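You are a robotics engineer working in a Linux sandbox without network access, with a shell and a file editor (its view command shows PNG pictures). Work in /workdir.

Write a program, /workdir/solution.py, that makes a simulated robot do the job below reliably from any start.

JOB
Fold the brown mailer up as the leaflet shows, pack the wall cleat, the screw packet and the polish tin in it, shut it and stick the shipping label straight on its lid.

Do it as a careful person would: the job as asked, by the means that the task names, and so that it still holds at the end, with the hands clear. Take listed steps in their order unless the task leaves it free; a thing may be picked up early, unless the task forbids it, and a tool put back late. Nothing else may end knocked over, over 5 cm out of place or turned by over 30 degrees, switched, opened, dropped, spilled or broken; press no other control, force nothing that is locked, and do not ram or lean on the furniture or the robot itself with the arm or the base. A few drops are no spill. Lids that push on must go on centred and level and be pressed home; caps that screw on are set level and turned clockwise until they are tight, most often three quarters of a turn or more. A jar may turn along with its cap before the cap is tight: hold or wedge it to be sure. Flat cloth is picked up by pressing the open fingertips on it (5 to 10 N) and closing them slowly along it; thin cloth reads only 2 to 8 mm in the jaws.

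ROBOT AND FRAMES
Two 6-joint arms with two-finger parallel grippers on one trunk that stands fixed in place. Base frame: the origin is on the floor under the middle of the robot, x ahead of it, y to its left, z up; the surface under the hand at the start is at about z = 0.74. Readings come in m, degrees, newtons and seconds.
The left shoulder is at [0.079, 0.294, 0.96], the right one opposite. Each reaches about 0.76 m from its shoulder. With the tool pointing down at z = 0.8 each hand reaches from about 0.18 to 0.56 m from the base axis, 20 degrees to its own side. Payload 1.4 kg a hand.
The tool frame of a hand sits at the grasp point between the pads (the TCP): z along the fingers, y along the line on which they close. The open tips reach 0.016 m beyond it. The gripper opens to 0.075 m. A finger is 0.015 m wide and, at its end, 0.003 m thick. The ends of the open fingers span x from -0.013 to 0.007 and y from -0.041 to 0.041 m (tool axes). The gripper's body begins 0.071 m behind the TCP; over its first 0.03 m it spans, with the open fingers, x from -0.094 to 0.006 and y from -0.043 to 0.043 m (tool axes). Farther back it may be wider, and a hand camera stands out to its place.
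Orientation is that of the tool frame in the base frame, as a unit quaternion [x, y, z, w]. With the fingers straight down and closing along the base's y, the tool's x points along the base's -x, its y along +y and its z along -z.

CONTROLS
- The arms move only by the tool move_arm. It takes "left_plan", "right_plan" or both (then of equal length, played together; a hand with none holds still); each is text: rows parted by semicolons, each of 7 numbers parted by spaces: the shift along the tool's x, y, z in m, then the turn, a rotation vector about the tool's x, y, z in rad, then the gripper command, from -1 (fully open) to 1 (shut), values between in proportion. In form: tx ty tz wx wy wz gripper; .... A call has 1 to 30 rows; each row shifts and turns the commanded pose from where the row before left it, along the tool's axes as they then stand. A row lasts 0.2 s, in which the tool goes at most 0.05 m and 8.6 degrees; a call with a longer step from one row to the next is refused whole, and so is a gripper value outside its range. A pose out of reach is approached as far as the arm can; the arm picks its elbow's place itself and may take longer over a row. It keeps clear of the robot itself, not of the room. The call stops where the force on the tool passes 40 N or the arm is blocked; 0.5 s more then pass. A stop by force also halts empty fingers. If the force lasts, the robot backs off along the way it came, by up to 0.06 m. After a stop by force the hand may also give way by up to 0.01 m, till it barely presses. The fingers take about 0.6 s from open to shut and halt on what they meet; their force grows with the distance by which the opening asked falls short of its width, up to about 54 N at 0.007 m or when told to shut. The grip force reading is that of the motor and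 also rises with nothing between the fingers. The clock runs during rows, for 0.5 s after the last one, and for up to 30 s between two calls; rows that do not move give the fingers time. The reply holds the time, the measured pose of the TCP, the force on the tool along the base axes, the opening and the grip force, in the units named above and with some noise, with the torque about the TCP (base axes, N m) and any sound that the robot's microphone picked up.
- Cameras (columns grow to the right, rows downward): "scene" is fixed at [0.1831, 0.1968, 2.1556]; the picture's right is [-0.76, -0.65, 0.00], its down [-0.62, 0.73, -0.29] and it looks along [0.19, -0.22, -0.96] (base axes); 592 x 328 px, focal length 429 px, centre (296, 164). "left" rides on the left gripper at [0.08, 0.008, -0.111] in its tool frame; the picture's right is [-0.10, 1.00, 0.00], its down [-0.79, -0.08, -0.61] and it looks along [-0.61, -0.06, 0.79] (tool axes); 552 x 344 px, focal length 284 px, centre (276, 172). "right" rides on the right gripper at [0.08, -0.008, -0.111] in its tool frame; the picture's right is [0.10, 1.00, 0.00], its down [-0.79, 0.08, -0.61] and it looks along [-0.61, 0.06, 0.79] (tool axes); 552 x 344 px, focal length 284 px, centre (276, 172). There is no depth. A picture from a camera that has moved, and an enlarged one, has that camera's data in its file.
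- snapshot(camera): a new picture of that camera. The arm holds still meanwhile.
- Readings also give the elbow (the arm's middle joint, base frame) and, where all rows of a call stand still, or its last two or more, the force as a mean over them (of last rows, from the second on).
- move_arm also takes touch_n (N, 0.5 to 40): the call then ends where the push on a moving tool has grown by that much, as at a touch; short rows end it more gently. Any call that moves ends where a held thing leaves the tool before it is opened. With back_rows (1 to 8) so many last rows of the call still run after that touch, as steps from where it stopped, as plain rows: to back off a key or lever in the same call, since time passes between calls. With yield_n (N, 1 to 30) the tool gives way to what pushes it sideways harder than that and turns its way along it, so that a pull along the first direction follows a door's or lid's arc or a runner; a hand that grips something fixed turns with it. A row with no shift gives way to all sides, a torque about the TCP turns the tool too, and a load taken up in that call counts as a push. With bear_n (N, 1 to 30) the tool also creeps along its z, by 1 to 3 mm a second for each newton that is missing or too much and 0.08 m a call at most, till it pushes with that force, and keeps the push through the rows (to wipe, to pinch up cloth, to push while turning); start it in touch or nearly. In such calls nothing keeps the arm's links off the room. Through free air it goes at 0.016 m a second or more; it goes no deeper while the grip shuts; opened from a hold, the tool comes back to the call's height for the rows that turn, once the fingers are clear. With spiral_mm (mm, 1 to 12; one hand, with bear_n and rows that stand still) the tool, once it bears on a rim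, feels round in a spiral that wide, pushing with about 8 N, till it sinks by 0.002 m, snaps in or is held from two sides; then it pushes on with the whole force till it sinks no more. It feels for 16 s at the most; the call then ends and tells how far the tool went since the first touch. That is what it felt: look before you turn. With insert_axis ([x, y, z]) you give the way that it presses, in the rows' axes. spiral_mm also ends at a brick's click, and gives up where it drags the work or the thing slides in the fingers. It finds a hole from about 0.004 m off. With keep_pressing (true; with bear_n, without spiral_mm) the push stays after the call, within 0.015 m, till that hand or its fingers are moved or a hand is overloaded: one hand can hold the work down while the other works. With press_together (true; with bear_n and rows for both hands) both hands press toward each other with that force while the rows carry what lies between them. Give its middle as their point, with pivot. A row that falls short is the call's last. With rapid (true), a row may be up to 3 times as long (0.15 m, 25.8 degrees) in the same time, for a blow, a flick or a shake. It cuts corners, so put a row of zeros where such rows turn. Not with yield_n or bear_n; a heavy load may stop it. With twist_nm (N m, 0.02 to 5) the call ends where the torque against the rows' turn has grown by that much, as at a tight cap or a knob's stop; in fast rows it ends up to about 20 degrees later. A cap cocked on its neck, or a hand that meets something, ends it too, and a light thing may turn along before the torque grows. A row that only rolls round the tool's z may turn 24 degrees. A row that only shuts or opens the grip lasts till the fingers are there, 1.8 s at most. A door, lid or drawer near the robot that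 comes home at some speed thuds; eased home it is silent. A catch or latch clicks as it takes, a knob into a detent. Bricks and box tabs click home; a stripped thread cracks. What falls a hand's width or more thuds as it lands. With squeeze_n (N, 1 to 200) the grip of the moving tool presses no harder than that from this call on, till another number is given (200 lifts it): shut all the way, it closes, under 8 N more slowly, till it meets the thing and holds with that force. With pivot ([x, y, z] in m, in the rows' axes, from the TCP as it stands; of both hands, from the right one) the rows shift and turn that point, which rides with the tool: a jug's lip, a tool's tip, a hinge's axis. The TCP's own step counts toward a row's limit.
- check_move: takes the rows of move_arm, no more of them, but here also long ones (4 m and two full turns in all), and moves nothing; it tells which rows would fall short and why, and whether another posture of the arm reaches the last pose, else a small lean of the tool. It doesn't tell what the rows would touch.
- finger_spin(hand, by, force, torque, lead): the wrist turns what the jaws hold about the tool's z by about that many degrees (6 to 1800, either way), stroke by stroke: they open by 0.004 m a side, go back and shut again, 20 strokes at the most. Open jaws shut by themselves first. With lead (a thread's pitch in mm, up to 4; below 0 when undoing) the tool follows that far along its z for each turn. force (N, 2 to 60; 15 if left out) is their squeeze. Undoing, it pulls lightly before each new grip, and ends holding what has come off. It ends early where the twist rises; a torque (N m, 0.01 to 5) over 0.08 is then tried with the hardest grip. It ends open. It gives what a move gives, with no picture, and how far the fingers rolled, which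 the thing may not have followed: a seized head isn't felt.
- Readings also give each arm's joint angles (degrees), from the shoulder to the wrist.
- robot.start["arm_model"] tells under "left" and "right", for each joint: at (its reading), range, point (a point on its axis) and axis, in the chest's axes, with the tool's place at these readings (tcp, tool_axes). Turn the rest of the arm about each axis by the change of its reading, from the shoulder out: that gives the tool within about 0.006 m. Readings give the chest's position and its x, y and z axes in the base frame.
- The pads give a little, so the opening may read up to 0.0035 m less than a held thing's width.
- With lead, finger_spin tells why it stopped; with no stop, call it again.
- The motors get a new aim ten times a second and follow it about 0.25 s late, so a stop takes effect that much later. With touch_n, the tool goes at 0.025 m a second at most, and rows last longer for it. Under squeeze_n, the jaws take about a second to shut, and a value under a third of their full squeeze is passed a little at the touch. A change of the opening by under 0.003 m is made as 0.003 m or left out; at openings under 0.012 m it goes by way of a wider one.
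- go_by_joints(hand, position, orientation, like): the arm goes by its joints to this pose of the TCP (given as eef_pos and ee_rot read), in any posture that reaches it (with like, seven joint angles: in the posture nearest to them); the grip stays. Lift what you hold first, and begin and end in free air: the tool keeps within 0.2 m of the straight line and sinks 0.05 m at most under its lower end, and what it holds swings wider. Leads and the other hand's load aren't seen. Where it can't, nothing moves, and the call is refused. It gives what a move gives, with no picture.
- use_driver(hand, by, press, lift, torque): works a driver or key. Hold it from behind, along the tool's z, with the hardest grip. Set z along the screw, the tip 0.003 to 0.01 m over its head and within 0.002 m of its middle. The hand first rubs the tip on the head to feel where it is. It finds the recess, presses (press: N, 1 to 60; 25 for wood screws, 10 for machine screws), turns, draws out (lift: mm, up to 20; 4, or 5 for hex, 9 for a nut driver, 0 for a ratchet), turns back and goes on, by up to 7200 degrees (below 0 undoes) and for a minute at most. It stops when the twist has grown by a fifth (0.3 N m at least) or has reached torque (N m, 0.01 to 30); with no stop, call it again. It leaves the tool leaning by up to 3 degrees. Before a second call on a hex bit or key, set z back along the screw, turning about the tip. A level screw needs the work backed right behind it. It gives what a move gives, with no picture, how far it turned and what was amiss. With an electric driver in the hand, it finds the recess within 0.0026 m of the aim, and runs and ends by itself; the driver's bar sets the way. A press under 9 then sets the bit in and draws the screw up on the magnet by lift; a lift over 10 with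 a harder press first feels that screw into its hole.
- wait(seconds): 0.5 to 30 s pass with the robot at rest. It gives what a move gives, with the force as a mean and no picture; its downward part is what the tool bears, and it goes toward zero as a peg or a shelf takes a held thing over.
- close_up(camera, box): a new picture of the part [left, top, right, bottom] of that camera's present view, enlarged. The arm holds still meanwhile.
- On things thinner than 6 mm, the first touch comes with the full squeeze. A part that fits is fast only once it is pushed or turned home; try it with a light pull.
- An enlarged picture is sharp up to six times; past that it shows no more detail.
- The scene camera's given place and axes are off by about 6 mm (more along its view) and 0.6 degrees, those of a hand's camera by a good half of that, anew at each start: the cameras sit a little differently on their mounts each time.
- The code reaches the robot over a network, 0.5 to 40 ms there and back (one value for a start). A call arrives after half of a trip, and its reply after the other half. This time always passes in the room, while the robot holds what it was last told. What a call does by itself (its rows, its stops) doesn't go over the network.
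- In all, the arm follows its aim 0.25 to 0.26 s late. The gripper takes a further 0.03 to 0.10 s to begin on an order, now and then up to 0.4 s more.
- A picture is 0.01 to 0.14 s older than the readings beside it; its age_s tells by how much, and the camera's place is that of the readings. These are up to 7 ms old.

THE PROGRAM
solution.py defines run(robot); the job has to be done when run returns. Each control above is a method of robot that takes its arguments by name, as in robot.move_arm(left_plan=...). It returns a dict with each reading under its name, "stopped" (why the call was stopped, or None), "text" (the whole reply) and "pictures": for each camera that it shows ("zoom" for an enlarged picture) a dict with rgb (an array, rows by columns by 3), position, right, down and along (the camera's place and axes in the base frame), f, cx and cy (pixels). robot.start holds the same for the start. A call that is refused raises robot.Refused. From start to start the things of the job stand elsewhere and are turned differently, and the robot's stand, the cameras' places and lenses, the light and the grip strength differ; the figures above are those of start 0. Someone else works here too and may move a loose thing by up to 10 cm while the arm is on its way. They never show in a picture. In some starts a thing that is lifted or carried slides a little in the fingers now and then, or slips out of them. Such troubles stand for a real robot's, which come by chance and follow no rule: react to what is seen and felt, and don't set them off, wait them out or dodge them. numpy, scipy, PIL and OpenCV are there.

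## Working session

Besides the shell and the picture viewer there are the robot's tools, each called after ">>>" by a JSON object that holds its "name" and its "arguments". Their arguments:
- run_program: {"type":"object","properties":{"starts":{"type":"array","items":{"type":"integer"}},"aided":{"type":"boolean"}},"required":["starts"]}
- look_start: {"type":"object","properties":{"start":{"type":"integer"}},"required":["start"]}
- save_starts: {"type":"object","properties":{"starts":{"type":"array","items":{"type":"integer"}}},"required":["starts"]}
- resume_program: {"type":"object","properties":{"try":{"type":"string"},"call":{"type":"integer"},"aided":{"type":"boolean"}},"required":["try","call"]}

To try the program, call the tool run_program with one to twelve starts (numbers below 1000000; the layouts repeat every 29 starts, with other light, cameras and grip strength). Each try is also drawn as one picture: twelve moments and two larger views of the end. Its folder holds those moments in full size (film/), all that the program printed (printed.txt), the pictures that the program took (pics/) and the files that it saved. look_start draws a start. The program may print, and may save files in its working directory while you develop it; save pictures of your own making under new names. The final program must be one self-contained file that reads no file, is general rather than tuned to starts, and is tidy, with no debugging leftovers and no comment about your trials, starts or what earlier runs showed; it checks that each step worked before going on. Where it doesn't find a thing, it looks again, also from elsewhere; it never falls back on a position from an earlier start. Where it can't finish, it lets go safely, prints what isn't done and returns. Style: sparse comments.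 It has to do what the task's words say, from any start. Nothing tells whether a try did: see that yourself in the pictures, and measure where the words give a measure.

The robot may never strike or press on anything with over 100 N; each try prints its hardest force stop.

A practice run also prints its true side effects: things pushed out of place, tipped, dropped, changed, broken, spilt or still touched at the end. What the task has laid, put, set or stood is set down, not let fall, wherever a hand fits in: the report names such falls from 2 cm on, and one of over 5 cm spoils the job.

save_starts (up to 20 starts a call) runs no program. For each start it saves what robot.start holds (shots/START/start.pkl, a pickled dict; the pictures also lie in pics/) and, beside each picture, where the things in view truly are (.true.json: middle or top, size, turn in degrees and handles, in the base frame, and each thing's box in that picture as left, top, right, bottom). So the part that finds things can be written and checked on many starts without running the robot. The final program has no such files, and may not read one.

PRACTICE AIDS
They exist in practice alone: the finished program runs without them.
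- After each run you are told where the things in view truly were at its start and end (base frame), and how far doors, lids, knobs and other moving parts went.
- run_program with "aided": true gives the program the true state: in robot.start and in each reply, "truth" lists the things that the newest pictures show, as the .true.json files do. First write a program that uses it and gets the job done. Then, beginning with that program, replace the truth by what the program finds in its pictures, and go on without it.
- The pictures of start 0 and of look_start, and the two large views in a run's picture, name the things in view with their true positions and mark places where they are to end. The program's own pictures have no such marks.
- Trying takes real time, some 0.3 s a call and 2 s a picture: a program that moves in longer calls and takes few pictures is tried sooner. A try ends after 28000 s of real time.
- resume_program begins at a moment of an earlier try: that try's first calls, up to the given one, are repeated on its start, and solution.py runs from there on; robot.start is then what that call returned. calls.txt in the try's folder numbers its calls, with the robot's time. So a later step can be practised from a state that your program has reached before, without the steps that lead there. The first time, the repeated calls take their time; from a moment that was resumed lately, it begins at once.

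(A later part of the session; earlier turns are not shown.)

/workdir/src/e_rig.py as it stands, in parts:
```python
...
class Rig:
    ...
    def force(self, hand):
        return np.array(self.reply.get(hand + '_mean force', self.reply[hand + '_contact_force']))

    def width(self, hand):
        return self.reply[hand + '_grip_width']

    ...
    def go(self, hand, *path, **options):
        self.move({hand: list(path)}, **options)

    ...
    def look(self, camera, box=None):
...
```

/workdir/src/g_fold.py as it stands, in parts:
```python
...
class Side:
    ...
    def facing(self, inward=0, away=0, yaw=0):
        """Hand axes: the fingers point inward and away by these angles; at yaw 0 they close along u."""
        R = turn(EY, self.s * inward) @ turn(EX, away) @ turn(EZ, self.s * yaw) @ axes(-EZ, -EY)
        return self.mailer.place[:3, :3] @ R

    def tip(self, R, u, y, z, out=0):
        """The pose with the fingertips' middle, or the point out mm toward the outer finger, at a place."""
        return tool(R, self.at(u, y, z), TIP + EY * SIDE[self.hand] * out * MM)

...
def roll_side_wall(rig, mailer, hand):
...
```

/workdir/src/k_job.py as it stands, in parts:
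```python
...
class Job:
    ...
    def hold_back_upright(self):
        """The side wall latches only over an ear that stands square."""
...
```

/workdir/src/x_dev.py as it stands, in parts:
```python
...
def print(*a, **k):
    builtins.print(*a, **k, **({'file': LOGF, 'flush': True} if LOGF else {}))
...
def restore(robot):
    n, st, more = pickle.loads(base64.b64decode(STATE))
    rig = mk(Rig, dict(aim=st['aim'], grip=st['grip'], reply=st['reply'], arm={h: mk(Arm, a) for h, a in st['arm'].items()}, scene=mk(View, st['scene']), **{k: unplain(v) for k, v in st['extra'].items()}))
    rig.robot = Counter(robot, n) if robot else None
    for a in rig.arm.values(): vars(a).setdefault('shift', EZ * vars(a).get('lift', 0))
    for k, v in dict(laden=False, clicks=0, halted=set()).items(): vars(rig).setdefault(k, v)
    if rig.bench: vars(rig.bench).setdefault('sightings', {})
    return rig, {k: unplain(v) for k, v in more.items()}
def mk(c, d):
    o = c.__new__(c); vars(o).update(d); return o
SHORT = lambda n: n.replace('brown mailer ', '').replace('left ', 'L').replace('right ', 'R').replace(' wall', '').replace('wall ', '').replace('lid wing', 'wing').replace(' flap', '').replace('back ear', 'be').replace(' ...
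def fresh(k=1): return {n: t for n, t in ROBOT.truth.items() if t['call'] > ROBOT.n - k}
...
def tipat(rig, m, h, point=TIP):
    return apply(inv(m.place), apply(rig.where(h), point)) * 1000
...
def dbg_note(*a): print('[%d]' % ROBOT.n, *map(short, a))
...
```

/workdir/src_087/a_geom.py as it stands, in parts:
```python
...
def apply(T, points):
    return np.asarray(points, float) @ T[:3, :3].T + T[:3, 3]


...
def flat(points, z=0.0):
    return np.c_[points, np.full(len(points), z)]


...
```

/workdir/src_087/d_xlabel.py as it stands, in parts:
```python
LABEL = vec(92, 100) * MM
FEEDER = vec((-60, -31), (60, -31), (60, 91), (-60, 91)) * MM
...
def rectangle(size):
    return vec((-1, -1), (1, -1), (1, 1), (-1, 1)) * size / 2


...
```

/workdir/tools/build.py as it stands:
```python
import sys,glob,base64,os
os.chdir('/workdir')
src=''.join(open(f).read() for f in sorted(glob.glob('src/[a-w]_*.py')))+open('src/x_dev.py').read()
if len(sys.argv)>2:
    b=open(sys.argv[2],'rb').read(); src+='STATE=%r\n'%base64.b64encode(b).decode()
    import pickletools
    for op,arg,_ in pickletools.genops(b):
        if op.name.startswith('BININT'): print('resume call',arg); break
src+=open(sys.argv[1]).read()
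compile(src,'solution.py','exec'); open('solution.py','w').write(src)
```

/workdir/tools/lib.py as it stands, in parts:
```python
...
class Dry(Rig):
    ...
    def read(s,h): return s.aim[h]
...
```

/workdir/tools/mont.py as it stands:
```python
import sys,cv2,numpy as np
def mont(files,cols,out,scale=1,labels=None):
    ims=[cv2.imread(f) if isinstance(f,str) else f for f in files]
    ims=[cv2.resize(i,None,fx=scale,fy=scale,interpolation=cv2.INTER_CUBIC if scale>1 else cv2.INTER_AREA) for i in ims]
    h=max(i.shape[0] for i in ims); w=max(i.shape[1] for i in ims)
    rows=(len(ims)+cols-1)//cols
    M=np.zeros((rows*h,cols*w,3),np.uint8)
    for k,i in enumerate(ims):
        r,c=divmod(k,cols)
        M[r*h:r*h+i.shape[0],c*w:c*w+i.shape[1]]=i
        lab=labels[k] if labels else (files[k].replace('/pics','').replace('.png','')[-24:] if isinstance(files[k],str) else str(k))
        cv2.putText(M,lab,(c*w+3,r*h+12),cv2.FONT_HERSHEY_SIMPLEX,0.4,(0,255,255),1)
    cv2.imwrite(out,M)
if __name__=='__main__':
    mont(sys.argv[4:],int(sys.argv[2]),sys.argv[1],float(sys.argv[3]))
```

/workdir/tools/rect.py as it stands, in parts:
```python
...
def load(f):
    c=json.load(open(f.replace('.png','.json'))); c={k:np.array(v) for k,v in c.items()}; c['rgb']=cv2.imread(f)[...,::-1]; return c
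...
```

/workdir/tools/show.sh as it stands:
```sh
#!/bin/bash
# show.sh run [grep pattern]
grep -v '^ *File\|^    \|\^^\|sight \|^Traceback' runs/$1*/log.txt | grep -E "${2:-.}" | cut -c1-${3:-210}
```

```bash
cd /workdir && awk '/^CK 4/{f=1} f' runs/088_start11/log.txt | grep -v '^ *File\|^    \|\^^' | cut -c1-190 | head -64; echo ======; awk '/^CK 6/{f=1} f' runs/088_start17/log.txt | grep -v '^ *File\|^    \|\^^' | cut -c1-230 | head -30
```

```text
CK 4 430 t 795.9
[434]   swing56 r [96.4 45.4 49. ] [3.4 1.1 8.5] w2.0 
[435]   swing68 r [96.9 36.8 44.9] [-1.5 -0.2 13.3] w2.0 
[436]   swing79 r [95.7 36.5 39.2] [-3.4 -1.5 11.6] w2.0 
[437]   swing90 r [95.2 32.2 32.3] [-2.2 -1.1  8.2] w2.0 
[438] seen [387.6  -1. ] -83.8 0.87 back=88 | (386 2 -84 0) back=88 front=85 Lbe=89 Rbe=90 Rfe=90
[441]   tilted l [262.4  -9.6   7.5] [-1.2 -1.1  2.2] w0.0 
[442]   under l [231.2 -12.8   5. ] [ 2.4  3.4 -2.2] w0.0 
[444]   90 l [109.9 -11.6  94.7] [-5.8  4.4  2.3] w71.8 
[445]   168 l [ 91.9 -12.1  74.6] [-2.7  1.9  2.3] w71.8 
[446]   228 l [ 89.3 -11.3  33.6] [-2.4  0.7  2.5] w52.3 
[447]   250 l [93.3 -8.2 25.3] [-2.4 -1.1 12.3] w23.8 
[449]   shut l [97.6 -8.1 25.9] [-2.6  2.2  5.1] w8.6 
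  [451] HEARD heard: click, click
  [451] STOPPED stopped in row 9 (left hand): the force on the tool passed its limit at 40 N (the readings are from after the stop); the commanded pose is now the measured one
Looking again, as stopped in row 9 (left hand): the force on the tool passed its limit at 40 N (the readings are from after the stop); the commanded pose is now the measured one
[459] seen [391.9  -4.2] -84.7 0.72 back=89 | (390 -1 -85 0) Lfe=90 Louter=90 Ltop=82 Rfe=90
[461] seen [391.7  -3.9] -84.7 0.83 back=89 | (390 -1 -85 0) Lfe=90 Louter=90 Ltop=82 Rfe=90
[465]   swing90 r [95.9 32.5 34.8] [-0.2  1.1  3.8] w2.0 
[466] seen [392.1  -1.9] -84.3 0.68 back=91 | (391 1 -84 0) back=91 front=88 Linner=97 Rbe=90 Rfe=90
[467]   swing88 r [98.  35.9 37. ] [-2.5 -0.5  0.6] w2.0 
[468] seen [395.   -2.3] -84.6 0.67 back=89 | (394 0 -85 0) back=90 front=88 Linner=97 Rbe=90 Rfe=90
[472]   shut l [101.1  -9.3  27. ] [-3.3  2.9  0.8] w8.6 
[474]   drag l [102.1  -6.4  16. ] [-4.4  2.6 16.1] w9.4 
[477]   shut l [100.9  -8.2  31.1] [-2.   2.   0.3] w8.6 
[479]   drag l [101.8  -4.7  16.5] [-4.5  1.7 16.8] w9.4 
[482]   shut l [101.1  -8.9  35.2] [-2.8  2.8 -0.1] w8.6 
[484]   drag l [102.   -4.5  15.9] [-3.  2. 16.] w9.4 
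[487]   shut l [100.5  -6.9  31.5] [-2.2  2.  -0.2] w8.6 
[489]   drag l [101.6  -4.6  17.2] [-5.5  2.8 23. ] w9.4 
[492]   shut l [99.9 -7.8 34.7] [-1.7  2.   0. ] w8.6 
[494]   drag l [101.4  -3.5  17.1] [-6.1  3.2 23.1] w9.4 
[497]   shut l [99.5 -7.2 27. ] [-1.8  2.3  0.2] w8.6 
[499]   drag l [101.2  -5.1  16.7] [-5.3  2.  21.9] w9.4 
[502]   shut l [99.2 -7.6 34.2] [-1.8  2.1  0.1] w8.6 
[504]   drag l [100.8  -3.3  16.9] [-6.9  3.8 21.7] w9.4 
Looking again, as the tabs of the left wall do not click home
[512] seen [395.   -3.4] -85.1 0.83 back=89 | (394 -1 -85 0) Lfe=90 Linner=97 Louter=90 Ltop=82 Rfe=90
[514] seen [394.8  -3.5] -85.1 0.83 back=89 | (394 -1 -85 0) Lfe=90 Linner=97 Louter=90 Ltop=82 Rfe=90
[518]   swing90 r [96.7 32.9 35.1] [-1.5 -0.4  4.1] w2.0 
[519] seen [395.5  -2.3] -84.5 0.70 back=91 | (394 0 -85 0) back=91 front=88 Linner=97 Rbe=90 Rfe=90
[520]   swing88 r [97.2 36.1 37.7] [-2.6 -3.   0.2] w2.0 
[521] seen [397.6  -1.4] -84.6 0.65 back=90 | (396 1 -85 0) back=90 front=88 Linner=97 Rbe=90 Rfe=90
[525]   shut l [99.3 -8.2 25.5] [-2.2  2.   1.1] w8.6 
[527]   drag l [100.1  -5.6  13.9] [-3.7  2.4 16.1] w9.4 
[530]   shut l [98.8 -6.5 29.7] [-2.   1.9  0.1] w8.6 
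[532]   drag l [98.9 -3.6 15. ] [-3.6  2.1 17.1] w9.4 
[535]   shut l [97.8 -6.5 33.7] [-1.9  2.5  0.1] w8.6 
[537]   drag l [99.5 -2.4 15.3] [-3.8  1.3 17.3] w9.4 
[540]   shut l [97.8 -6.1 29.6] [-1.7  1.9  0.1] w8.6 
[542]   drag l [98.8 -3.3 15.6] [-5.7  3.3 22.3] w9.4 
[545]   shut l [97.6 -6.9 33. ] [-2.5  2.8  0.1] w8.6 
[547]   drag l [99.  -2.8 15.9] [-5.5  1.9 22.7] w9.4 
[550]   shut l [97.2 -7.2 24.3] [-1.5  2.8  0.1] w8.6 
[552]   drag l [99.4 -4.5 14.2] [-6.1  2.8 21.5] w9.4 
[555]   shut l [96.7 -6.9 32.3] [-0.9  1.7  0.1] w8.6 
[557]   drag l [97.9 -3.5 15.3] [-5.3  2.2 23.2] w9.4 
Looking again, as the tabs of the left wall do not click home
[565] seen [396.9  -4.9] -84.6 0.83 back=89 | (396 -2 -85 0) Lfe=90 Linner=98 Louter=90 Ltop=82 Rfe=90
[567] seen [397.1  -4.9] -84.6 0.83 back=89 | (396 -2 -85 0) Lfe=90 Linner=98 Louter=90 Ltop=82 Rfe=90
[571]   swing90 r [96.7 33.2 35.8] [-1.3  0.4  4.7] w2.0 
[572] seen [397.7  -3.5] -84.1 0.69 back=90 | (396 -1 -84 0) back=90 front=88 Linner=98 Rbe=90 Rfe=90
[573]   swing88 r [97.2 36.8 37.8] [-3.9 -1.8  1.2] w2.0 
[574] seen [400.6  -3. ] -84.2 0.66 back=90 | (399 0 -84 0) back=90 front=88 Linner=98 Rbe=90 Rfe=90
======
CK 6 386 t 634.8
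[394] seen [378.5  -3. ] -87.7 0.61 lid=0 | (379 -2 -88 0) Linner=100 Louter=90 Ltop=80 Rbe=90 Rinner=98 Router=90 Rtop=81
[397]   held r [ 54.8  66.7 217.8] [ 3.2 -0.4  4.7] w2.1 
[399]   behind l [183.8 100.8 127. ] [-3.6 15.3 33.3] w20.0 
[400]   90 l [150.   94.1 132.1] [-1.8 19.8 27.2] w52.0 
  [401] STOPPED stopped in row 4 (left hand): the force on the tool passed its limit at 40 N (the readings are from after the stop); the commanded pose is now the measured one
Looking again, as stopped in row 4 (left hand): the force on the tool passed its limit at 40 N (the readings are from after the stop); the commanded pose is now the measured one
[409] seen [377.7  -8.4] -88.2 0.61 lid=0 | (378 -7 -88 0) Linner=100 Louter=90 Ltop=80 Rbe=90 Rinner=98 Router=90 Rtop=81
[412]   held r [ 58.1  68.4 219.5] [ 1.  -0.8  3.6] w2.1 
[414]   behind l [184.4 100.8 126.7] [-4.1 16.4 31.8] w20.0 
[415]   90 l [150.3  94.3 131.4] [-3.1 20.2 27.8] w52.2 
  [416] STOPPED stopped in row 4 (left hand): the force on the tool passed its limit at 40 N (the readings are from after the stop); the commanded pose is now the measured one
Looking again, as stopped in row 4 (left hand): the force on the tool passed its limit at 40 N (the readings are from after the stop); the commanded pose is now the measured one
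[424] seen [377.6 -15.8] -89.1 0.59 lid=-0 | (378 -15 -89 0) Linner=100 Louter=90 Ltop=80 Rbe=90 Rinner=98 Router=90 Rtop=81
[427]   held r [ 62.7  69.  218.4] [ 5.5 -0.2  1.1] w2.1 
[429]   behind l [184.1 103.2 126.1] [-2.2 16.6 31.1] w20.0 
[430]   90 l [150.2  94.5 130.5] [-0.3 18.3 25.9] w52.2 
  [431] STOPPED stopped in row 6 (left hand): the force on the tool passed its limit at 41 N (the readings are from after the stop); the commanded pose is now the measured one
Looking again, as stopped in row 6 (left hand): the force on the tool passed its limit at 41 N (the readings are from after the stop); the commanded pose is now the measured one
[441] seen [372.7 -25.5] -90.7 0.44 lid=-1 | (374 -25 -91 0) Linner=100 Louter=90 Ltop=80 Rbe=90 Rinner=98 Router=90 Rtop=81
[444]   held r [ 72.   68.2 221.1] [-0.7 -0.9  1.5] w2.1 
[446]   behind l [183.9 101.9 126. ] [-1.7 16.4 33.1] w19.6 
[447]   90 l [151.   95.4 130.2] [ 0.8 17.9 25.6] w51.5 
[448]   150 l [ 83.9  58.1 124.7] [-6.9 13.6  0.4] w21.9 
[449]   shut l [ 68.7  58.5 134.5] [-6.4  8.   0.2] w0.0 
Looking again, as the left hand has not got the wing flat on the lid
[458] seen [377.2 -28.1] -93.9 0.42 lid=-0 | (377 -27 -94 0) Linner=100 Lwing=76 Louter=90 Ltop=80 Rbe=90 Rinner=98 Router=90 Rtop=81
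Traceback (most recent call last):
<run_path>.Trouble: the left wing does not get folded
```

```bash
cd /workdir && cat > src/x2.py <<'EOF'
def state(rig, tag, side):
    for c in ('left', 'right', 'scene'): rig.look(c)
    T = fresh(3); m = T.get('brown mailer')
    dbg_note(tag, tipat(rig, side.mailer, side.hand) * (side.s, 1, 1), rig.force(side.hand), 'w%.1f' % (rig.width(side.hand) * 1000), 'F%.0f' % rig.reply[side.hand + '_finger_force'], m and (m['centre'][2], m['tilt']),
             ' '.join('%s=%.1f' % (SHORT(k), t['now']) for k, t in sorted(T.items()) if 'now' in t and abs(t['now']) > 2))
def run(robot):
    rig, st = restore(robot); st.pop('k'); job = mk(Job, dict(dict(latched=[]), **st, rig=rig))
    job.hold_back_upright()
    side = job.side('left')
    roll_side_wall(rig, job.mailer, 'left')
    R = side.facing(0, 27)
    state(rig, 'rolled', side)
    side.go((side.tip(R, 99, -8, 27), 0.022), step=0.008, rest=1)
    side.go((side.tip(R, 105, -8, 27), 0.022), (side.tip(R, 100, -8, 27), 0), rest=5, squeeze_n=200)
    state(rig, 'shut', side)
    side.go(side.tip(R, 100, -8, 27), rest=1, squeeze_n=12)
    side.go(side.tip(R, 100, -8, 11), step=0.002, rest=1)
    state(rig, 'drag', side)
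    rig.look('left', (150, 60, 400, 220)); rig.look('right')
    for u in (94, 106):
        side.go(side.tip(R, u, -8, 11), step=0.002, rest=1)
        state(rig, 'u%d' % u, side)
    side.go(side.tip(R, 100, -8, 11), rest=4, squeeze_n=4)
    state(rig, 'light', side)
    side.go(side.tip(R, 100, -8, 7), step=0.002, rest=1)
    state(rig, 'light drag', side)
EOF
python3 tools/build.py src/x2.py runs/088_start7/ck_4.pkl
```

```text
resume call 234
```

>>> {"name": "resume_program", "arguments": {"try": "088_start7", "call": 234, "aided": true}}

```text
start 7: the program ran to its end; ended at 459 s after 48 calls; force stops 0; side effects: kit mailer right back ear is still touched; kit mailer left side is still touched; kit mailer left inner is still touched; picture: runs/089_start7/film.png
truly, at the start (base frame, m): brown mailer middle [0.376, -0.009, 0.741], turned -108.0 degrees; wall cleat middle [0.611, 0.212, 0.748], turned 127.0 degrees; brown mailer inside top [0.38, -0.01, 0.743], turned -108.0 degrees; screw packet middle [0.474, 0.35, 0.748], turned 19.0 degrees; polish tin middle [0.328, 0.372, 0.748], turned 16.0 degrees; shipping label middle [0.447, -0.383, 0.815], turned -107.0 degrees; brown mailer right outer wall middle [0.333, -0.14, 0.741], turned to 0.0 degrees (shut 90.0, open 0.0); brown mailer right front ear middle [0.242, -0.101, 0.741], turned to -0.0 degrees (shut 90.0, open 0.0); brown mailer right wall top middle [0.321, -0.176, 0.741], turned to 0.0 degrees (shut 90.0, open 0.0); brown mailer front wall middle [0.281, 0.022, 0.741], turned to 0.0 degrees (shut 90.0, open 0.0); brown mailer right inner wall middle [0.31, -0.212, 0.741], turned to 0.0 degrees (shut 90.0, open 0.0); brown mailer right back ear middle [0.43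, -0.163, 0.741], turned to 0.0 degrees (shut 90.0, open 0.0); brown mailer back wall middle [0.471, -0.04, 0.741], turned to -0.0 degrees (shut 90.0, open 0.0); brown mailer left front ear middle [0.323, 0.145, 0.741], turned to -0.0 degrees (shut 90.0, open 0.0); brown mailer left inner wall middle [0.443, 0.193, 0.741], turned to 0.0 degrees (shut 90.0, open 0.0); brown mailer left wall top middle [0.431, 0.158, 0.741], turned to 0.0 degrees (shut 90.0, open 0.0)
truly, at the end (base frame, m): brown mailer middle [0.393, -0.004, 0.742], turned -84.0 degrees; wall cleat middle [0.351, 0.306, 0.748], turned 91.0 degrees; brown mailer inside top [0.397, -0.004, 0.743], turned -84.0 degrees; screw packet middle [0.474, 0.35, 0.748], turned 19.0 degrees; polish tin middle [0.328, 0.372, 0.748], turned 16.0 degrees; shipping label middle [0.447, -0.383, 0.815], turned -107.0 degrees; brown mailer left outer wall middle [0.382, 0.098, 0.776], turned to 89.7 degrees (shut 90.0, open 0.0); brown mailer left inner wall middle [0.383, 0.092, 0.778], turned to 100.2 degrees (shut 90.0, open 0.0); brown mailer left front ear middle [0.346, 0.091, 0.776], turned to 89.6 degrees (shut 90.0, open 0.0); brown mailer right back ear middle [0.44, -0.1, 0.776], turned to 90.0 degrees (shut 90.0, open 0.0); brown mailer left wall top middle [0.383, 0.095, 0.811], turned to 80.1 degrees (shut 90.0, open 0.0); brown mailer right front ear middle [0.366, -0.108, 0.776], turned to 90.1 degrees (shut 90.0, open 0.0); brown mailer right outer wall middle [0.408, -0.142, 0.742], turned to 0.2 degrees (shut 90.0, open 0.0); brown mailer right wall top middle [0.411, -0.179, 0.742], turned to -0.0 degrees (shut 90.0, open 0.0); brown mailer right lid wing middle [0.475, -0.115, 0.875], turned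 to 0.1 degrees (shut 90.0, open 0.0); brown mailer front wall middle [0.327, -0.011, 0.776], turned to 87.7 degrees (shut 90.0, open 0.0)
truly, parts that move: brown mailer right outer wall turns from 90 (shut) to 0 (open) degrees: 0 at the start, 0 to 7.5 on the way, 0.2 at the end; brown mailer right front ear turns from 90 (shut) to 0 (open) degrees: -0 at the start, -10.1 to 172 on the way, 90.1 at the end; brown mailer right wall top turns from 90 (shut) to 0 (open) degrees: 0 at the start, 0 to 0 on the way, -0 at the end; brown mailer front wall turns from 90 (shut) to 0 (open) degrees: 0 at the start, 0 to 139.9 on the way, 87.7 at the end; brown mailer right inner wall turns from 90 (shut) to 0 (open) degrees: 0 at the start, 0 to 0 on the way, 0 at the end; brown mailer right back ear turns from 90 (shut) to 0 (open) degrees: 0 at the start, 0 to 172 on the way, 90 at the end; brown mailer back wall turns from 90 (shut) to 0 (open) degrees: -0 at the start, -0 to 92 on the way, 88.4 at the end; brown mailer left front ear turns from 90 (shut) to 0 (open) degrees: -0 at the start, -10.1 to 172 on the way, 89.6 at the end
```

```bash
cd /workdir; tools/show.sh 089_start7 . 220 | tail -18; ls runs/089_start7/pics | grep png | tail -22 | paste -s
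```

```text
[240]   swing79 r [98.4 32.3 37.1] [-2.2  1.   6. ] w2.2 
[241]   swing90 r [97.8 27.7 29.4] [-2.6 -0.8  5. ] w2.2 
[242] seen [388.   -3.4] -83.3 0.71 back=88 | (389 -3 -83 0) back=88 front=83 Lbe=89 Rbe=91 Rfe=90
[245]   tilted l [266.4  -8.1  10.7] [-0.3 -1.4  3.2] w0.0 
[246]   under l [232.7  -9.6   9.9] [ 1.7  3.2 -2.2] w0.0 
[248]   90 l [110.5 -11.6  98.3] [-3.6  4.1  0.9] w71.8 
[249]   168 l [ 90.8 -11.6  78.6] [-3.3  3.   2.7] w71.8 
[250]   228 l [ 90.1 -10.8  38.1] [-2.   1.9  2.9] w52.3 
  [251] STOPPED stopped in row 4 (left hand): the held thing left the tool; the commanded pose is now the measured one
[251]   250 l [93.7 -7.8 29.9] [-1.9  2.   5.7] w19.4 
[254] rolled [93.7 -7.8 29.9] [-1.9  2.   5.7] w19.4 F38 0.74 0 front=84.5 Lbe=89.8 Lfe=89.8 Linner=80.5 Louter=90.2 Ltop=84.9 Rbe=90.2 Rfe=90.3
[259] shut [99.2 -7.5 27.1] [ 0.3 -0.1  0.2] w8.4 F52 0.74 0 Lbe=89.6 Lfe=89.6 Linner=105.7 Louter=89.8 Ltop=74.5 Rbe=90.1 Rfe=90.1
  [261] HEARD heard: click, click
[264] drag [100.2  -5.3  16.8] [-3.9  0.7 15.7] w9.1 F14 0.74 0 Lbe=89.6 Lfe=89.6 Linner=100.5 Louter=90.0 Ltop=79.9 Rbe=90.0 Rfe=90.1
[270] u94 [98.1 -5.9 14.8] [-5.2  4.9 14.4] w9.1 F14 0.74 0 front=87.4 Lfe=90.0 Linner=100.4 Louter=90.3 Ltop=79.9 Rbe=90.0 Rfe=90.1
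[274] u106 [100.5  -3.8  14.7] [-1.8 -4.  11.2] w9.1 F14 0.74 0 front=87.4 Lfe=89.6 Linner=100.4 Louter=89.7 Ltop=79.9 Rbe=90.0 Rfe=90.1
[278] light [98.7 -4.6 14. ] [-3.7  2.8  7.9] w9.4 F6 0.74 0 front=87.6 Lfe=89.6 Linner=100.4 Louter=89.7 Ltop=79.9 Rbe=90.0 Rfe=90.1
[282] light drag [99.  -4.3 10.8] [-1.2  1.7  8.5] w9.4 F7 0.74 0 front=87.7 Lfe=89.6 Linner=100.2 Louter=89.7 Ltop=80.1 Rbe=90.0 Rfe=90.1
294_right.png	295_scene.png	298_left.png	299_right.png	300_scene.png	303_left.png	304_right.png	305_scene.png	306_zoom.png	307_right.png	309_left.png	310_right.png	311_scene.png	313_left.png	314_right.png	315_scene.png	317_left.png	318_right.png	319_scene.png	321_left.png	322_right.png	323_scene.png
```

```bash
cd /workdir && sed -n '1,/^class Dry/p' tools/lib.py | cut -c1-200 | head -50; cat > /tmp/s1.py <<'EOF'
exec(open('/workdir/tools/reach.py').read())
import pickle
LB=pickle.load(open('/tmp/lb.pkl','rb'))
for L,(b,s) in sorted(LB.items()):
    f=apply(b['label'], flat(np.vstack([FEEDER, rectangle(LABEL)])))[:, 1].max()
    print(L,'front %.0f left %.0f feeder %.0f'%(b['front']*1e3,b['left']*1e3,f*1e3),' '.join('%s %.0f'%(k[:4],v[1,3]*1e3) for k,v in s.items()), end=' | ' if L%2==0 else '\n')
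EOF
python3 /tmp/s1.py
```

```text
import glob,pickle,json,sys,os
sys.path.insert(0,'/workdir/tools')
for _f in sorted(glob.glob('/workdir/src/[a-w]_*.py'))+['/workdir/src/x_dev.py']:
    exec(compile(open(_f).read(),_f,'exec'))
from mont import mont
def shot(n): return pickle.load(open('/workdir/shots/%d/start.pkl'%n,'rb'))
def truth(n): return {t['name']:t for t in json.load(open(sorted(glob.glob('/workdir/shots/%d/pics/*scene*.true.json'%n))[0]))['things']}
def loadck(f):
    global STATE
    STATE=base64.b64encode(open(f,'rb').read()); return restore(None)
def loadpic(f):
    j=json.load(open(f.replace('.png','.json'))); j['rgb']=cv2.imread(f)[...,::-1].copy(); return j

# ---- offline collision model
def _seg(a,b,n): return np.linspace(np.array(a,float),np.array(b,float),n)
def _finger():
    P=[]
    for z in list(np.arange(16,-20,-4.0))+list(np.arange(-20,-65,-7.0)):
        xm=np.interp(-z,[-16,-8,0,12,24,35,42,49,54,64],[-6,-12,-22,-34,-46,-58,-68,-82,-94,-94]); t=np.interp(-z,[-16,55],[2.5,20])
        for x in np.linspace(xm,6,max(2,int((6-xm)/10)+1)):
            P+= [(x,0,z),(x,t,z)]
    return np.array(P)
FING=_finger()
BODY=np.array([(x,y,z) for x in np.linspace(-94,6,8) for y in np.linspace(-45,45,7) for z in (-64,-80,-95)]
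  +[(-44+30*cosd(a),30*sind(a),z) for a in range(0,360,30) for z in (-105,-125,-145)]
  +[(80+a,b,-111+c) for a in (-15,15) for b in (-21,0,21) for c in (-15,15)]+[(x,y,-111) for x in range(-10,80,12) for y in (-6,6)],float)
def hand_pts(T,w,fingers=True):
    F=[FING*(1,s,1)+(0,s*w*500,0) for s in (-1,1)]
    if fingers=='only': return apply(T,np.vstack(F)*MM)
    if not fingers: F=[f[f[:,2]<-20] for f in F]
    return apply(T,np.vstack(F+[BODY])*MM)
def arm_balls(arm,T):
    q,_=arm.inverse(arm.to_read(T)); _,(s,e,p,w),R4=arm.chain(q)
    C=np.vstack([_seg(e,p,7),_seg(p,w,3),w+R4[:,2]*0.04,w+R4[:,2]*0.075,w-R4[:,2]*0.02]); return C,np.r_[[0.035]*7,[0.038]*3,0.033,0.033,0.03]
def poly_dist(o,p):
    a,b=o,np.roll(o,-1,0); d=b-a
    t=np.clip(((p[:,None]-a)*d).sum(-1)/(d*d).sum(-1),0,1)
    return np.linalg.norm(p[:,None]-a-t[...,None]*d,axis=-1).min(1)*~inside(o,p)
def panel_gaps(m,P,r=0,names=None):
    fr=m.frames(); out={}
    for n in names or NAMES:
        q=apply(inv(fr[n]),P); out[n]=float((np.hypot(poly_dist(PANELS[n][3],q[:,:2]),q[:,2]-CARD/2)-CARD/2-r).min())*1000
    return out
def body_gap(P,r=0): return float((np.maximum(P[:,0]-0.162,P[:,2]-0.862)-r).min())*1000
def report(arm,T,w,m=None,skip=(),fingers=True):
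    H=hand_pts(T,w,fingers); C,r=arm_balls(arm,T)
    o=dict(room=arm.room(arm.to_read(T)),table=min((hand_pts(T,w,False)[:,2]-TABLE).min(),(C[:,2]-r-TABLE).min())*1000,body=min(body_gap(H),body_gap(C[5:],r[5:])))
    if m is not None:
        names=[n for n in NAMES if n not in skip]
        g=panel_gaps(m,H,names=names or ["floor"]); g2=panel_gaps(m,C,r,names=names or ["floor"]); g={k:min(g[k],g2[k]) for k in g}
0 front 310 left 395 feeder -324 flat 0 fold 0 last 60 pack -40 shut 0 | 1 front 250 left 440 feeder -298 flat 0 fold 0 last 77 pack -40 shut 0
2 front 260 left 395 feeder -321 flat 0 fold 0 last 60 pack -40 shut 0 | 3 front 300 left 340 feeder -405 flat -15 fold -15 last 45 pack -55 shut 0
4 front 165 left 375 feeder -263 flat 12 fold 12 last 112 pack -28 shut 17 | 5 front 265 left 420 feeder -281 flat 0 fold 0 last 94 pack -40 shut 0
6 front 305 left 335 feeder -392 flat -20 fold -20 last 40 pack -60 shut 0 | 7 front 250 left 455 feeder -317 flat 0 fold 0 last 60 pack -40 shut 0
8 front 320 left 415 feeder -309 flat 0 fold 0 last 66 pack -40 shut 0 | 9 front 245 left 435 feeder -311 flat 0 fold 0 last 64 pack -40 shut 0
10 front 210 left 385 feeder -328 flat 0 fold 0 last 60 pack -40 shut 0 | 11 front 265 left 370 feeder -296 flat 0 fold 0 last 79 pack -40 shut 0
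12 front 260 left 450 feeder -307 flat 0 fold 0 last 68 pack -40 shut 0 | 13 front 265 left 330 feeder -342 flat -25 fold -25 last 35 pack -65 shut 0
14 front 175 left 440 feeder -320 flat 0 fold 0 last 60 pack -40 shut 0 | 15 front 255 left 335 feeder -349 flat -20 fold -20 last 40 pack -60 shut 0
16 front 255 left 435 feeder -255 flat 20 fold 20 last 120 pack -20 shut 25 | 17 front 315 left 235 feeder -523 flat -120 fold -120 last -60 pack -110 shut 0
18 front 210 left 385 feeder -304 flat 0 fold 0 last 71 pack -40 shut 0 | 19 front 160 left 445 feeder -278 flat 0 fold 0 last 97 pack -40 shut 2
20 front 205 left 410 feeder -348 flat 0 fold 0 last 60 pack -40 shut 0 | 21 front 255 left 340 feeder -421 flat -15 fold -15 last 45 pack -55 shut 0
22 front 265 left 400 feeder -349 flat 0 fold 0 last 60 pack -40 shut 0 | 23 front 180 left 425 feeder -295 flat 0 fold 0 last 80 pack -40 shut 0
24 front 210 left 405 feeder -320 flat 0 fold 0 last 60 pack -40 shut 0 | 25 front 215 left 400 feeder -322 flat 0 fold 0 last 60 pack -40 shut 0
26 front 260 left 450 feeder -313 flat 0 fold 0 last 62 pack -40 shut 0 | 27 front 255 left 445 feeder -261 flat 14 fold 14 last 114 pack -26 shut 19
28 front 275 left 435 feeder -253 flat 22 fold 22 last 122 pack -18 shut 27 | 
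```

```bash
cd /workdir && wc -l src/*.py && cat src/a_geom.py src/b_arm.py src/c_mailer.py
```

```text
   116 src/a_geom.py
   103 src/b_arm.py
   130 src/c_mailer.py
   212 src/d_vision.py
    59 src/d_wares.py
   107 src/d_xlabel.py
   239 src/e_rig.py
   118 src/f_calib.py
   168 src/f_plan.py
   383 src/g_fold.py
   216 src/h_pack.py
   106 src/i_shut.py
   163 src/j_label.py
   249 src/k_job.py
     2 src/x1.py
    26 src/x2.py
    17 src/x3.py
    14 src/x4.py
    32 src/x_base.py
   103 src/x_dev.py
  2563 total
"""Folds a roll-end mailer, packs it, shuts it and labels it with two arms."""
import heapq
import itertools
import re

import cv2
import numpy as np
from scipy.ndimage import map_coordinates
from scipy.optimize import least_squares
from scipy.spatial.transform import Rotation

MM = 0.001
TABLE = 0.74
HANDS = ('left', 'right')
SIDE = {'left': 1, 'right': -1}
OTHER = {'left': 'right', 'right': 'left'}
EX, EY, EZ = np.eye(3)


class Trouble(Exception):
    """A step did not work."""


def vec(*values):
    return np.array(values, float)


def norm(v):
    return float(np.linalg.norm(v))


def unit(v):
    return np.asarray(v, float) / norm(v)


def cosd(a):
    return np.cos(np.radians(a))


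def sind(a):
    return np.sin(np.radians(a))


def wrap(degrees, period=360):
    return (degrees + period / 2) % period - period / 2


def rot(rotvec):
    return cv2.Rodrigues(np.asarray(rotvec, float))[0]


def rotvec(matrix):
    return Rotation.from_matrix(matrix).as_rotvec()


def turn(axis, degrees):
    return rot(unit(axis) * np.radians(degrees))


def pose(R=None, p=(0, 0, 0)):
    T = np.eye(4)
    T[:3, 3] = p
    if R is not None:
        T[:3, :3] = R
    return T


def inv(T):
    return pose(T[:3, :3].T, -T[:3, :3].T @ T[:3, 3])


def apply(T, points):
    return np.asarray(points, float) @ T[:3, :3].T + T[:3, 3]


def about(point, axis, degrees):
    R = turn(axis, degrees)
    return pose(R, point - R @ point)


def shifted(T, d):
    return pose(T[:3, :3], T[:3, 3] + d)


def nudge(x):
    return pose(rot(x[3:6]), x[:3])


def gap(A, B):
    """Shift and rotation vector that lead from pose A to pose B, in A's axes."""
    D = inv(A) @ B
    return np.r_[D[:3, 3], rotvec(D[:3, :3])]


def blend(A, B, t):
    R = A[:3, :3] @ rot(t * rotvec(A[:3, :3].T @ B[:3, :3]))
    return pose(R, A[:3, 3] + t * (B[:3, 3] - A[:3, 3]))


def axes(z, x):
    z = unit(z)
    x = unit(np.asarray(x, float) - z * np.dot(x, z))
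    return np.c_[x, np.cross(z, x), z]


def on_table(x, y, yaw):
    return pose(turn(EZ, yaw), (x, y, TABLE))


def flat(points, z=0.0):
    return np.c_[points, np.full(len(points), z)]


def heading(T):
    return float(np.degrees(np.arctan2(T[1, 0], T[0, 0])))


# ---------------------------------------------------------------- arms

TIP = vec(0, 0, 16) * MM
CORNER = vec(5, 0, 16) * MM  # where leaning fingertips touch
JAW = 0.075
MOVING = [0, 1, 3, 4, 5, 6]


FINGER = np.array([(x, y, z) for z in np.linspace(16, -55, 9) for y in (0, 2.5 + (16 - z) / 4)
                   for x in np.linspace(np.interp(-z, (-16, 35, 55), (-6, -58, -94)), 6, 4)]) * MM
PALM = np.array([(x, y, z) for x in np.linspace(-94, 6, 5) for y in np.linspace(-45, 45, 4) for z in (-64, -95)]
                + [(x, y, z) for x in (35, 65, 95) for y in (-21, 21) for z in (-96, -126)]) * MM


def tool(R, at, point=TIP):
    """The hand's pose with axes R that puts its given point at a place."""
    return pose(R, np.asarray(at, float) - R @ point)


class Arm:
    """Closed-form kinematics of one arm, with the offsets of its joint readings."""

    def __init__(self, hand, start):
        model = start['arm_model'][hand]
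        points = np.array(model['point'])[MOVING] + start['chest position']
        self.hand, self.side = hand, SIDE[hand]
        self.limits = np.radians(np.array(model['range'])[MOVING])
        self.base = vec(points[0, 0], points[0, 1], points[1, 2])
        self.offset = np.zeros(6)
        self.shift = np.zeros(3)
        self.mount = np.eye(4)

    SHOULDER, UPPER, FORE, WRIST = 0.02, 0.264, vec(0.245, 0.06), 0.074
    HAND = vec(0.044, 0, 0.1663)
    STIFFNESS = vec(200, 250, 200, 16, 16, 9)
    HOME = np.radians((0, 20, 88, 72, 90, 0))

    def chain(self, q):
        """Tool pose and the places of shoulder, elbow, wrist pitch and wrist yaw."""
        R1 = rot(EZ * (-self.side * q[0]))
        shoulder = self.base + R1[:, 0] * self.SHOULDER
        elbow = shoulder + R1 @ vec(np.sin(q[1]), 0, np.cos(q[1])) * self.UPPER
        R3 = R1 @ rot(EY * (q[1] + q[2] - np.pi / 2))
        pitch = elbow + R3 @ vec(self.FORE[0], 0, self.FORE[1])
        R4 = R3 @ rot(EY * q[3])
        wrist = pitch + R4[:, 0] * self.WRIST
        R = R4 @ rot(EZ * (self.side * (q[4] - np.pi / 2))) @ rot(EX * (-self.side * q[5])) @ np.c_[-EZ, EY, EX]
        return pose(R, wrist + R @ self.HAND), (shoulder, elbow, pitch, wrist), R4

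    def forward(self, q):
        return self.chain(q)[0]

    def inverse(self, T):
        """Joint angles for a pose, and how far inside their ranges they are (degrees)."""
        R = T[:3, :3]
        w = T[:3, 3] - R @ self.HAND - self.base
        yaw = np.arctan2(w[1], w[0])
        R = rot(-EZ * yaw) @ R
        pitch = np.pi / 2 + np.arctan2(-R[0, 2], -R[2, 2])
        swing = np.arcsin(np.clip(R[1, 2], -1, 1))
        rest = rot(-EZ * swing) @ rot(-EY * pitch) @ R
        roll = np.arctan2(rest[2, 1], rest[1, 1])
        x = np.hypot(w[0], w[1]) - self.SHOULDER - self.WRIST * np.cos(pitch)
        z = w[2] + self.WRIST * np.sin(pitch)
        fore, reach = norm(self.FORE), np.hypot(x, z)
        c = (reach ** 2 - self.UPPER ** 2 - fore ** 2) / (2 * self.UPPER * fore)
        bend = np.arccos(np.clip(c, -1, 1))
        q1 = np.arctan2(x, z) - np.arctan2(fore * np.sin(bend), self.UPPER + fore * np.cos(bend))
        q2 = bend + np.arctan2(self.FORE[1], self.FORE[0])
        q = vec(-self.side * yaw, q1, q2, pitch - q1 - q2 + np.pi / 2,
                np.pi / 2 + self.side * swing, -self.side * roll)
        room = np.minimum(q - self.offset - self.limits[:, 0], self.limits[:, 1] - q + self.offset).min()
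        return q, float(np.degrees(min(room, 0.6 * (bend - 0.15) - max(c - 1, 0))))

    def adjust(self, offset, shift, mount):
        """Takes over a calibration; in the home posture the wrist's offsets turn the hand without shifting it."""
        bent = self.forward(self.HOME + offset * (0, 0, 0, 1, 1, 1))
        self.offset, self.shift, self.mount = offset.copy(), shift + (self.forward(self.HOME) - bent)[:3, 3], nudge(mount)

    def to_true(self, T):
        return shifted(self.forward(self.inverse(T)[0] + self.offset), self.shift)

    def to_read(self, T):
        return self.forward(self.inverse(shifted(T, -self.shift))[0] - self.offset)

    def room(self, T):
        return self.inverse(T)[1]

    def pushing(self, T, force, point=TIP):
        """The pose to ask of the soft joints so that the hand, standing at T, pushes with a force."""
        q = self.inverse(T)[0]
        here = apply(self.forward(q), point)
        torque = [(apply(self.forward(q + d), point) - here) @ force / 1e-5 for d in np.eye(6) * 1e-5]
        return self.forward(q + torque / self.STIFFNESS)

    def spheres(self, T, jaw):
        """Centres and radii that stand for the hand, the wrist and the forearm."""
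        _, (_, elbow, pitch, wrist), R = self.chain(self.inverse(T)[0])
        hand = np.vstack([(FINGER + EY * jaw / 2) * (1, s, 1) for s in (-1, 1)] + [PALM])
        links = np.vstack([np.linspace(elbow, pitch, 7), np.linspace(pitch, wrist + T[:3, 2] * 0.05, 5),
                           wrist + R[:, 2] * 0.04, wrist + R[:, 2] * 0.075])
        return np.vstack([apply(T, hand), links]), np.r_[np.zeros(len(hand)), np.full(len(links), 0.035)]

# ---------------------------------------------------------------- the mailer's shape

CARD = 3 * MM


def both_sides(half):
    return half + [(-x, y) for x, y in half[::-1]]


def blank_panels():
    """name: (parent, hinge point, hinge axis, outline). x runs to the right, y to the lid; mm."""
    panels = {
        'floor': (None, (0, 0), (1, 0), both_sides([(103.3, -65.6), (103.3, 65.6)])),
        'front': ('floor', (0, -65.6), (-1, 0), both_sides([(100.4, -134.3), (100.4, -65.6)])),
        'back': ('floor', (0, 65.6), (1, 0), both_sides([(100.4, 65.6), (100.4, 134.5)])),
        'lid': ('back', (0, 134.5), (1, 0), both_sides([(92.4, 134.5), (92.4, 262.4)])),
        'tuck': ('lid', (0, 262.4), (1, 0), both_sides(
            [(87.5, 262.4), (87.5, 303), (85.8, 311.5), (81, 318.8), (74, 323.7), (65.5, 325.4)])),
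    }
    ear = [(100.4, 69), (157.5, 69), (161.5, 73), (161.5, 117), (137, 130.4), (100.4, 132.7)]
    sided = {
        'outer': ('floor', 103.3, [(103.3, -66.8), (172.4, -66.8), (172.4, 66.8), (103.3, 66.8)]),
        'top': ('outer', 172.4, [(172.4, -62.6), (179.1, -62.4), (179.1, 62.4), (172.4, 62.6)]),
        'inner': ('top', 179.1, [(179.1, -62.4), (246.4, -60), (246.4, -48), (249.4, -46), (249.4, -24),
                                 (246.4, -22), (246.4, 22), (249.4, 24), (249.4, 46), (246.4, 48),
                                 (246.4, 60), (179.1, 62.4)]),
        'back ear': ('back', 100.4, ear),
        'front ear': ('front', 100.4, [(x, -y) for x, y in ear[::-1]]),
        'wing': ('lid', 92.4, [(92.4, 138), (103, 139.8), (112, 143.5), (121, 149.8), (130, 158.5), (138, 168.5),
                               (145, 179.5), (152, 191.5), (152, 234.8), (92.4, 255.5)]),
    }
    for name, (parent, x, outline) in sided.items():
        for hand in HANDS:
            s = -SIDE[hand]
            panels[f'{hand} {name}'] = (f'{hand} {parent}' if parent in sided else parent, (s * x, 0), (0, -s),
                                        [(s * u, v) for u, v in outline][::s])
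    return {name: (parent, vec(*point, 1.5) * MM, vec(*axis, 0), np.array(outline, float) * MM)
            for name, (parent, point, axis, outline) in panels.items()}


PANELS = blank_panels()
NAMES = list(PANELS)
FORMED = {'front': 88, 'back': 89} | {f'{hand} {part}': angle for hand in HANDS for part, angle in (
    ('front ear', 90), ('back ear', 90), ('outer', 90), ('top', 80), ('inner', 100))}


def inside(outline, points):
    """Which of the 2-D points lie within a polygon."""
    a, b = outline, np.roll(outline, -1, 0)
    x, y = points[..., 0, None], points[..., 1, None]
    spans = (a[:, 1] > y) != (b[:, 1] > y)
    cross = a[:, 0] + (y - a[:, 1]) * (b[:, 0] - a[:, 0]) / (b[:, 1] - a[:, 1] + 1e-12)
    return (spans & (x < cross)).sum(-1) % 2 == 1


def distance_to(outline, points):
    """How far 2-D points lie outside a polygon."""
    a, d = outline, np.roll(outline, -1, 0) - outline
    t = np.clip(((points[:, None] - a) * d).sum(-1) / (d * d).sum(-1), 0, 1)
    return np.linalg.norm(points[:, None] - a - t[..., None] * d, axis=-1).min(1) * ~inside(outline, points)


def rim_samples(step=4 * MM):
    """Points on the cut edges: panel index, place and outward normal in the flat blank."""
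    index, places, normals = [], [], []
    for k, name in enumerate(NAMES):
        outline = PANELS[name][3]
        for a, b in zip(outline, np.roll(outline, -1, 0)):
            if norm(b - a) < 5 * MM:
                continue
            count, along = max(1, int(norm(b - a) / step)), unit(b - a)
            for t in (np.arange(count) + 0.5) / count:
                index.append(k)
                places.append(np.r_[a + t * (b - a), CARD / 2])
                normals.append((along[1], -along[0], 0))
    return np.array(index), np.array(places), np.array(normals)


RIM_PANEL, RIM, RIM_OUT = rim_samples()


class Mailer:
    """Where the mailer's floor lies and how far each panel is folded (degrees)."""

    def __init__(self, place, angles=None):
        self.place = place
        self.angles = dict.fromkeys(NAMES, 0.0) | (angles or {})

    def folded(self, angles):
        return Mailer(self.place, self.angles | angles)

    def frames(self):
        frames = {}
        for name, (parent, point, axis, _) in PANELS.items():
            frames[name] = frames[parent] @ about(point, axis, self.angles[name]) if parent else self.place
        return frames

    def corners(self):
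        return {name: apply(frame, flat(PANELS[name][3], CARD / 2)) for name, frame in self.frames().items()}

    def at(self, x, y, z=0.0, panel='floor'):
        frame = self.place if panel == 'floor' else self.frames()[panel]
        return apply(frame, vec(x, y, z) * MM)

    def way(self, x, y, z=0.0):
        return self.place[:3, :3] @ vec(x, y, z)

    def clearance(self, centres, radii):
        """The least room between spheres and the panels that stand up."""
        least = np.inf
        for name, frame in self.frames().items():
            if frame[2, 2] < 0.95:
                p = apply(inv(frame), centres)
                least = min(least, (np.hypot(distance_to(PANELS[name][3], p[:, :2]), p[:, 2] - CARD / 2) - radii).min())
        return least - CARD / 2

    def hidden(self, eye, points, frames, but=None):
        """Which points have card between them and the eye."""
        covered = np.zeros(len(points), bool)
        for k, name in enumerate(NAMES):
            back = inv(frames[name])
            e, p = apply(back, eye), apply(back, points)
            t = (CARD / 2 - e[2]) / (p[:, 2] - e[2] + 1e-12)
            before = (t > 0) & ((1 - t) * np.linalg.norm(p - e, axis=1) > 2 * MM)
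            if but is not None:
                before &= but != k
            covered[before] |= inside(PANELS[name][3], (e + t[:, None] * (p - e))[before, :2])
        return covered
```

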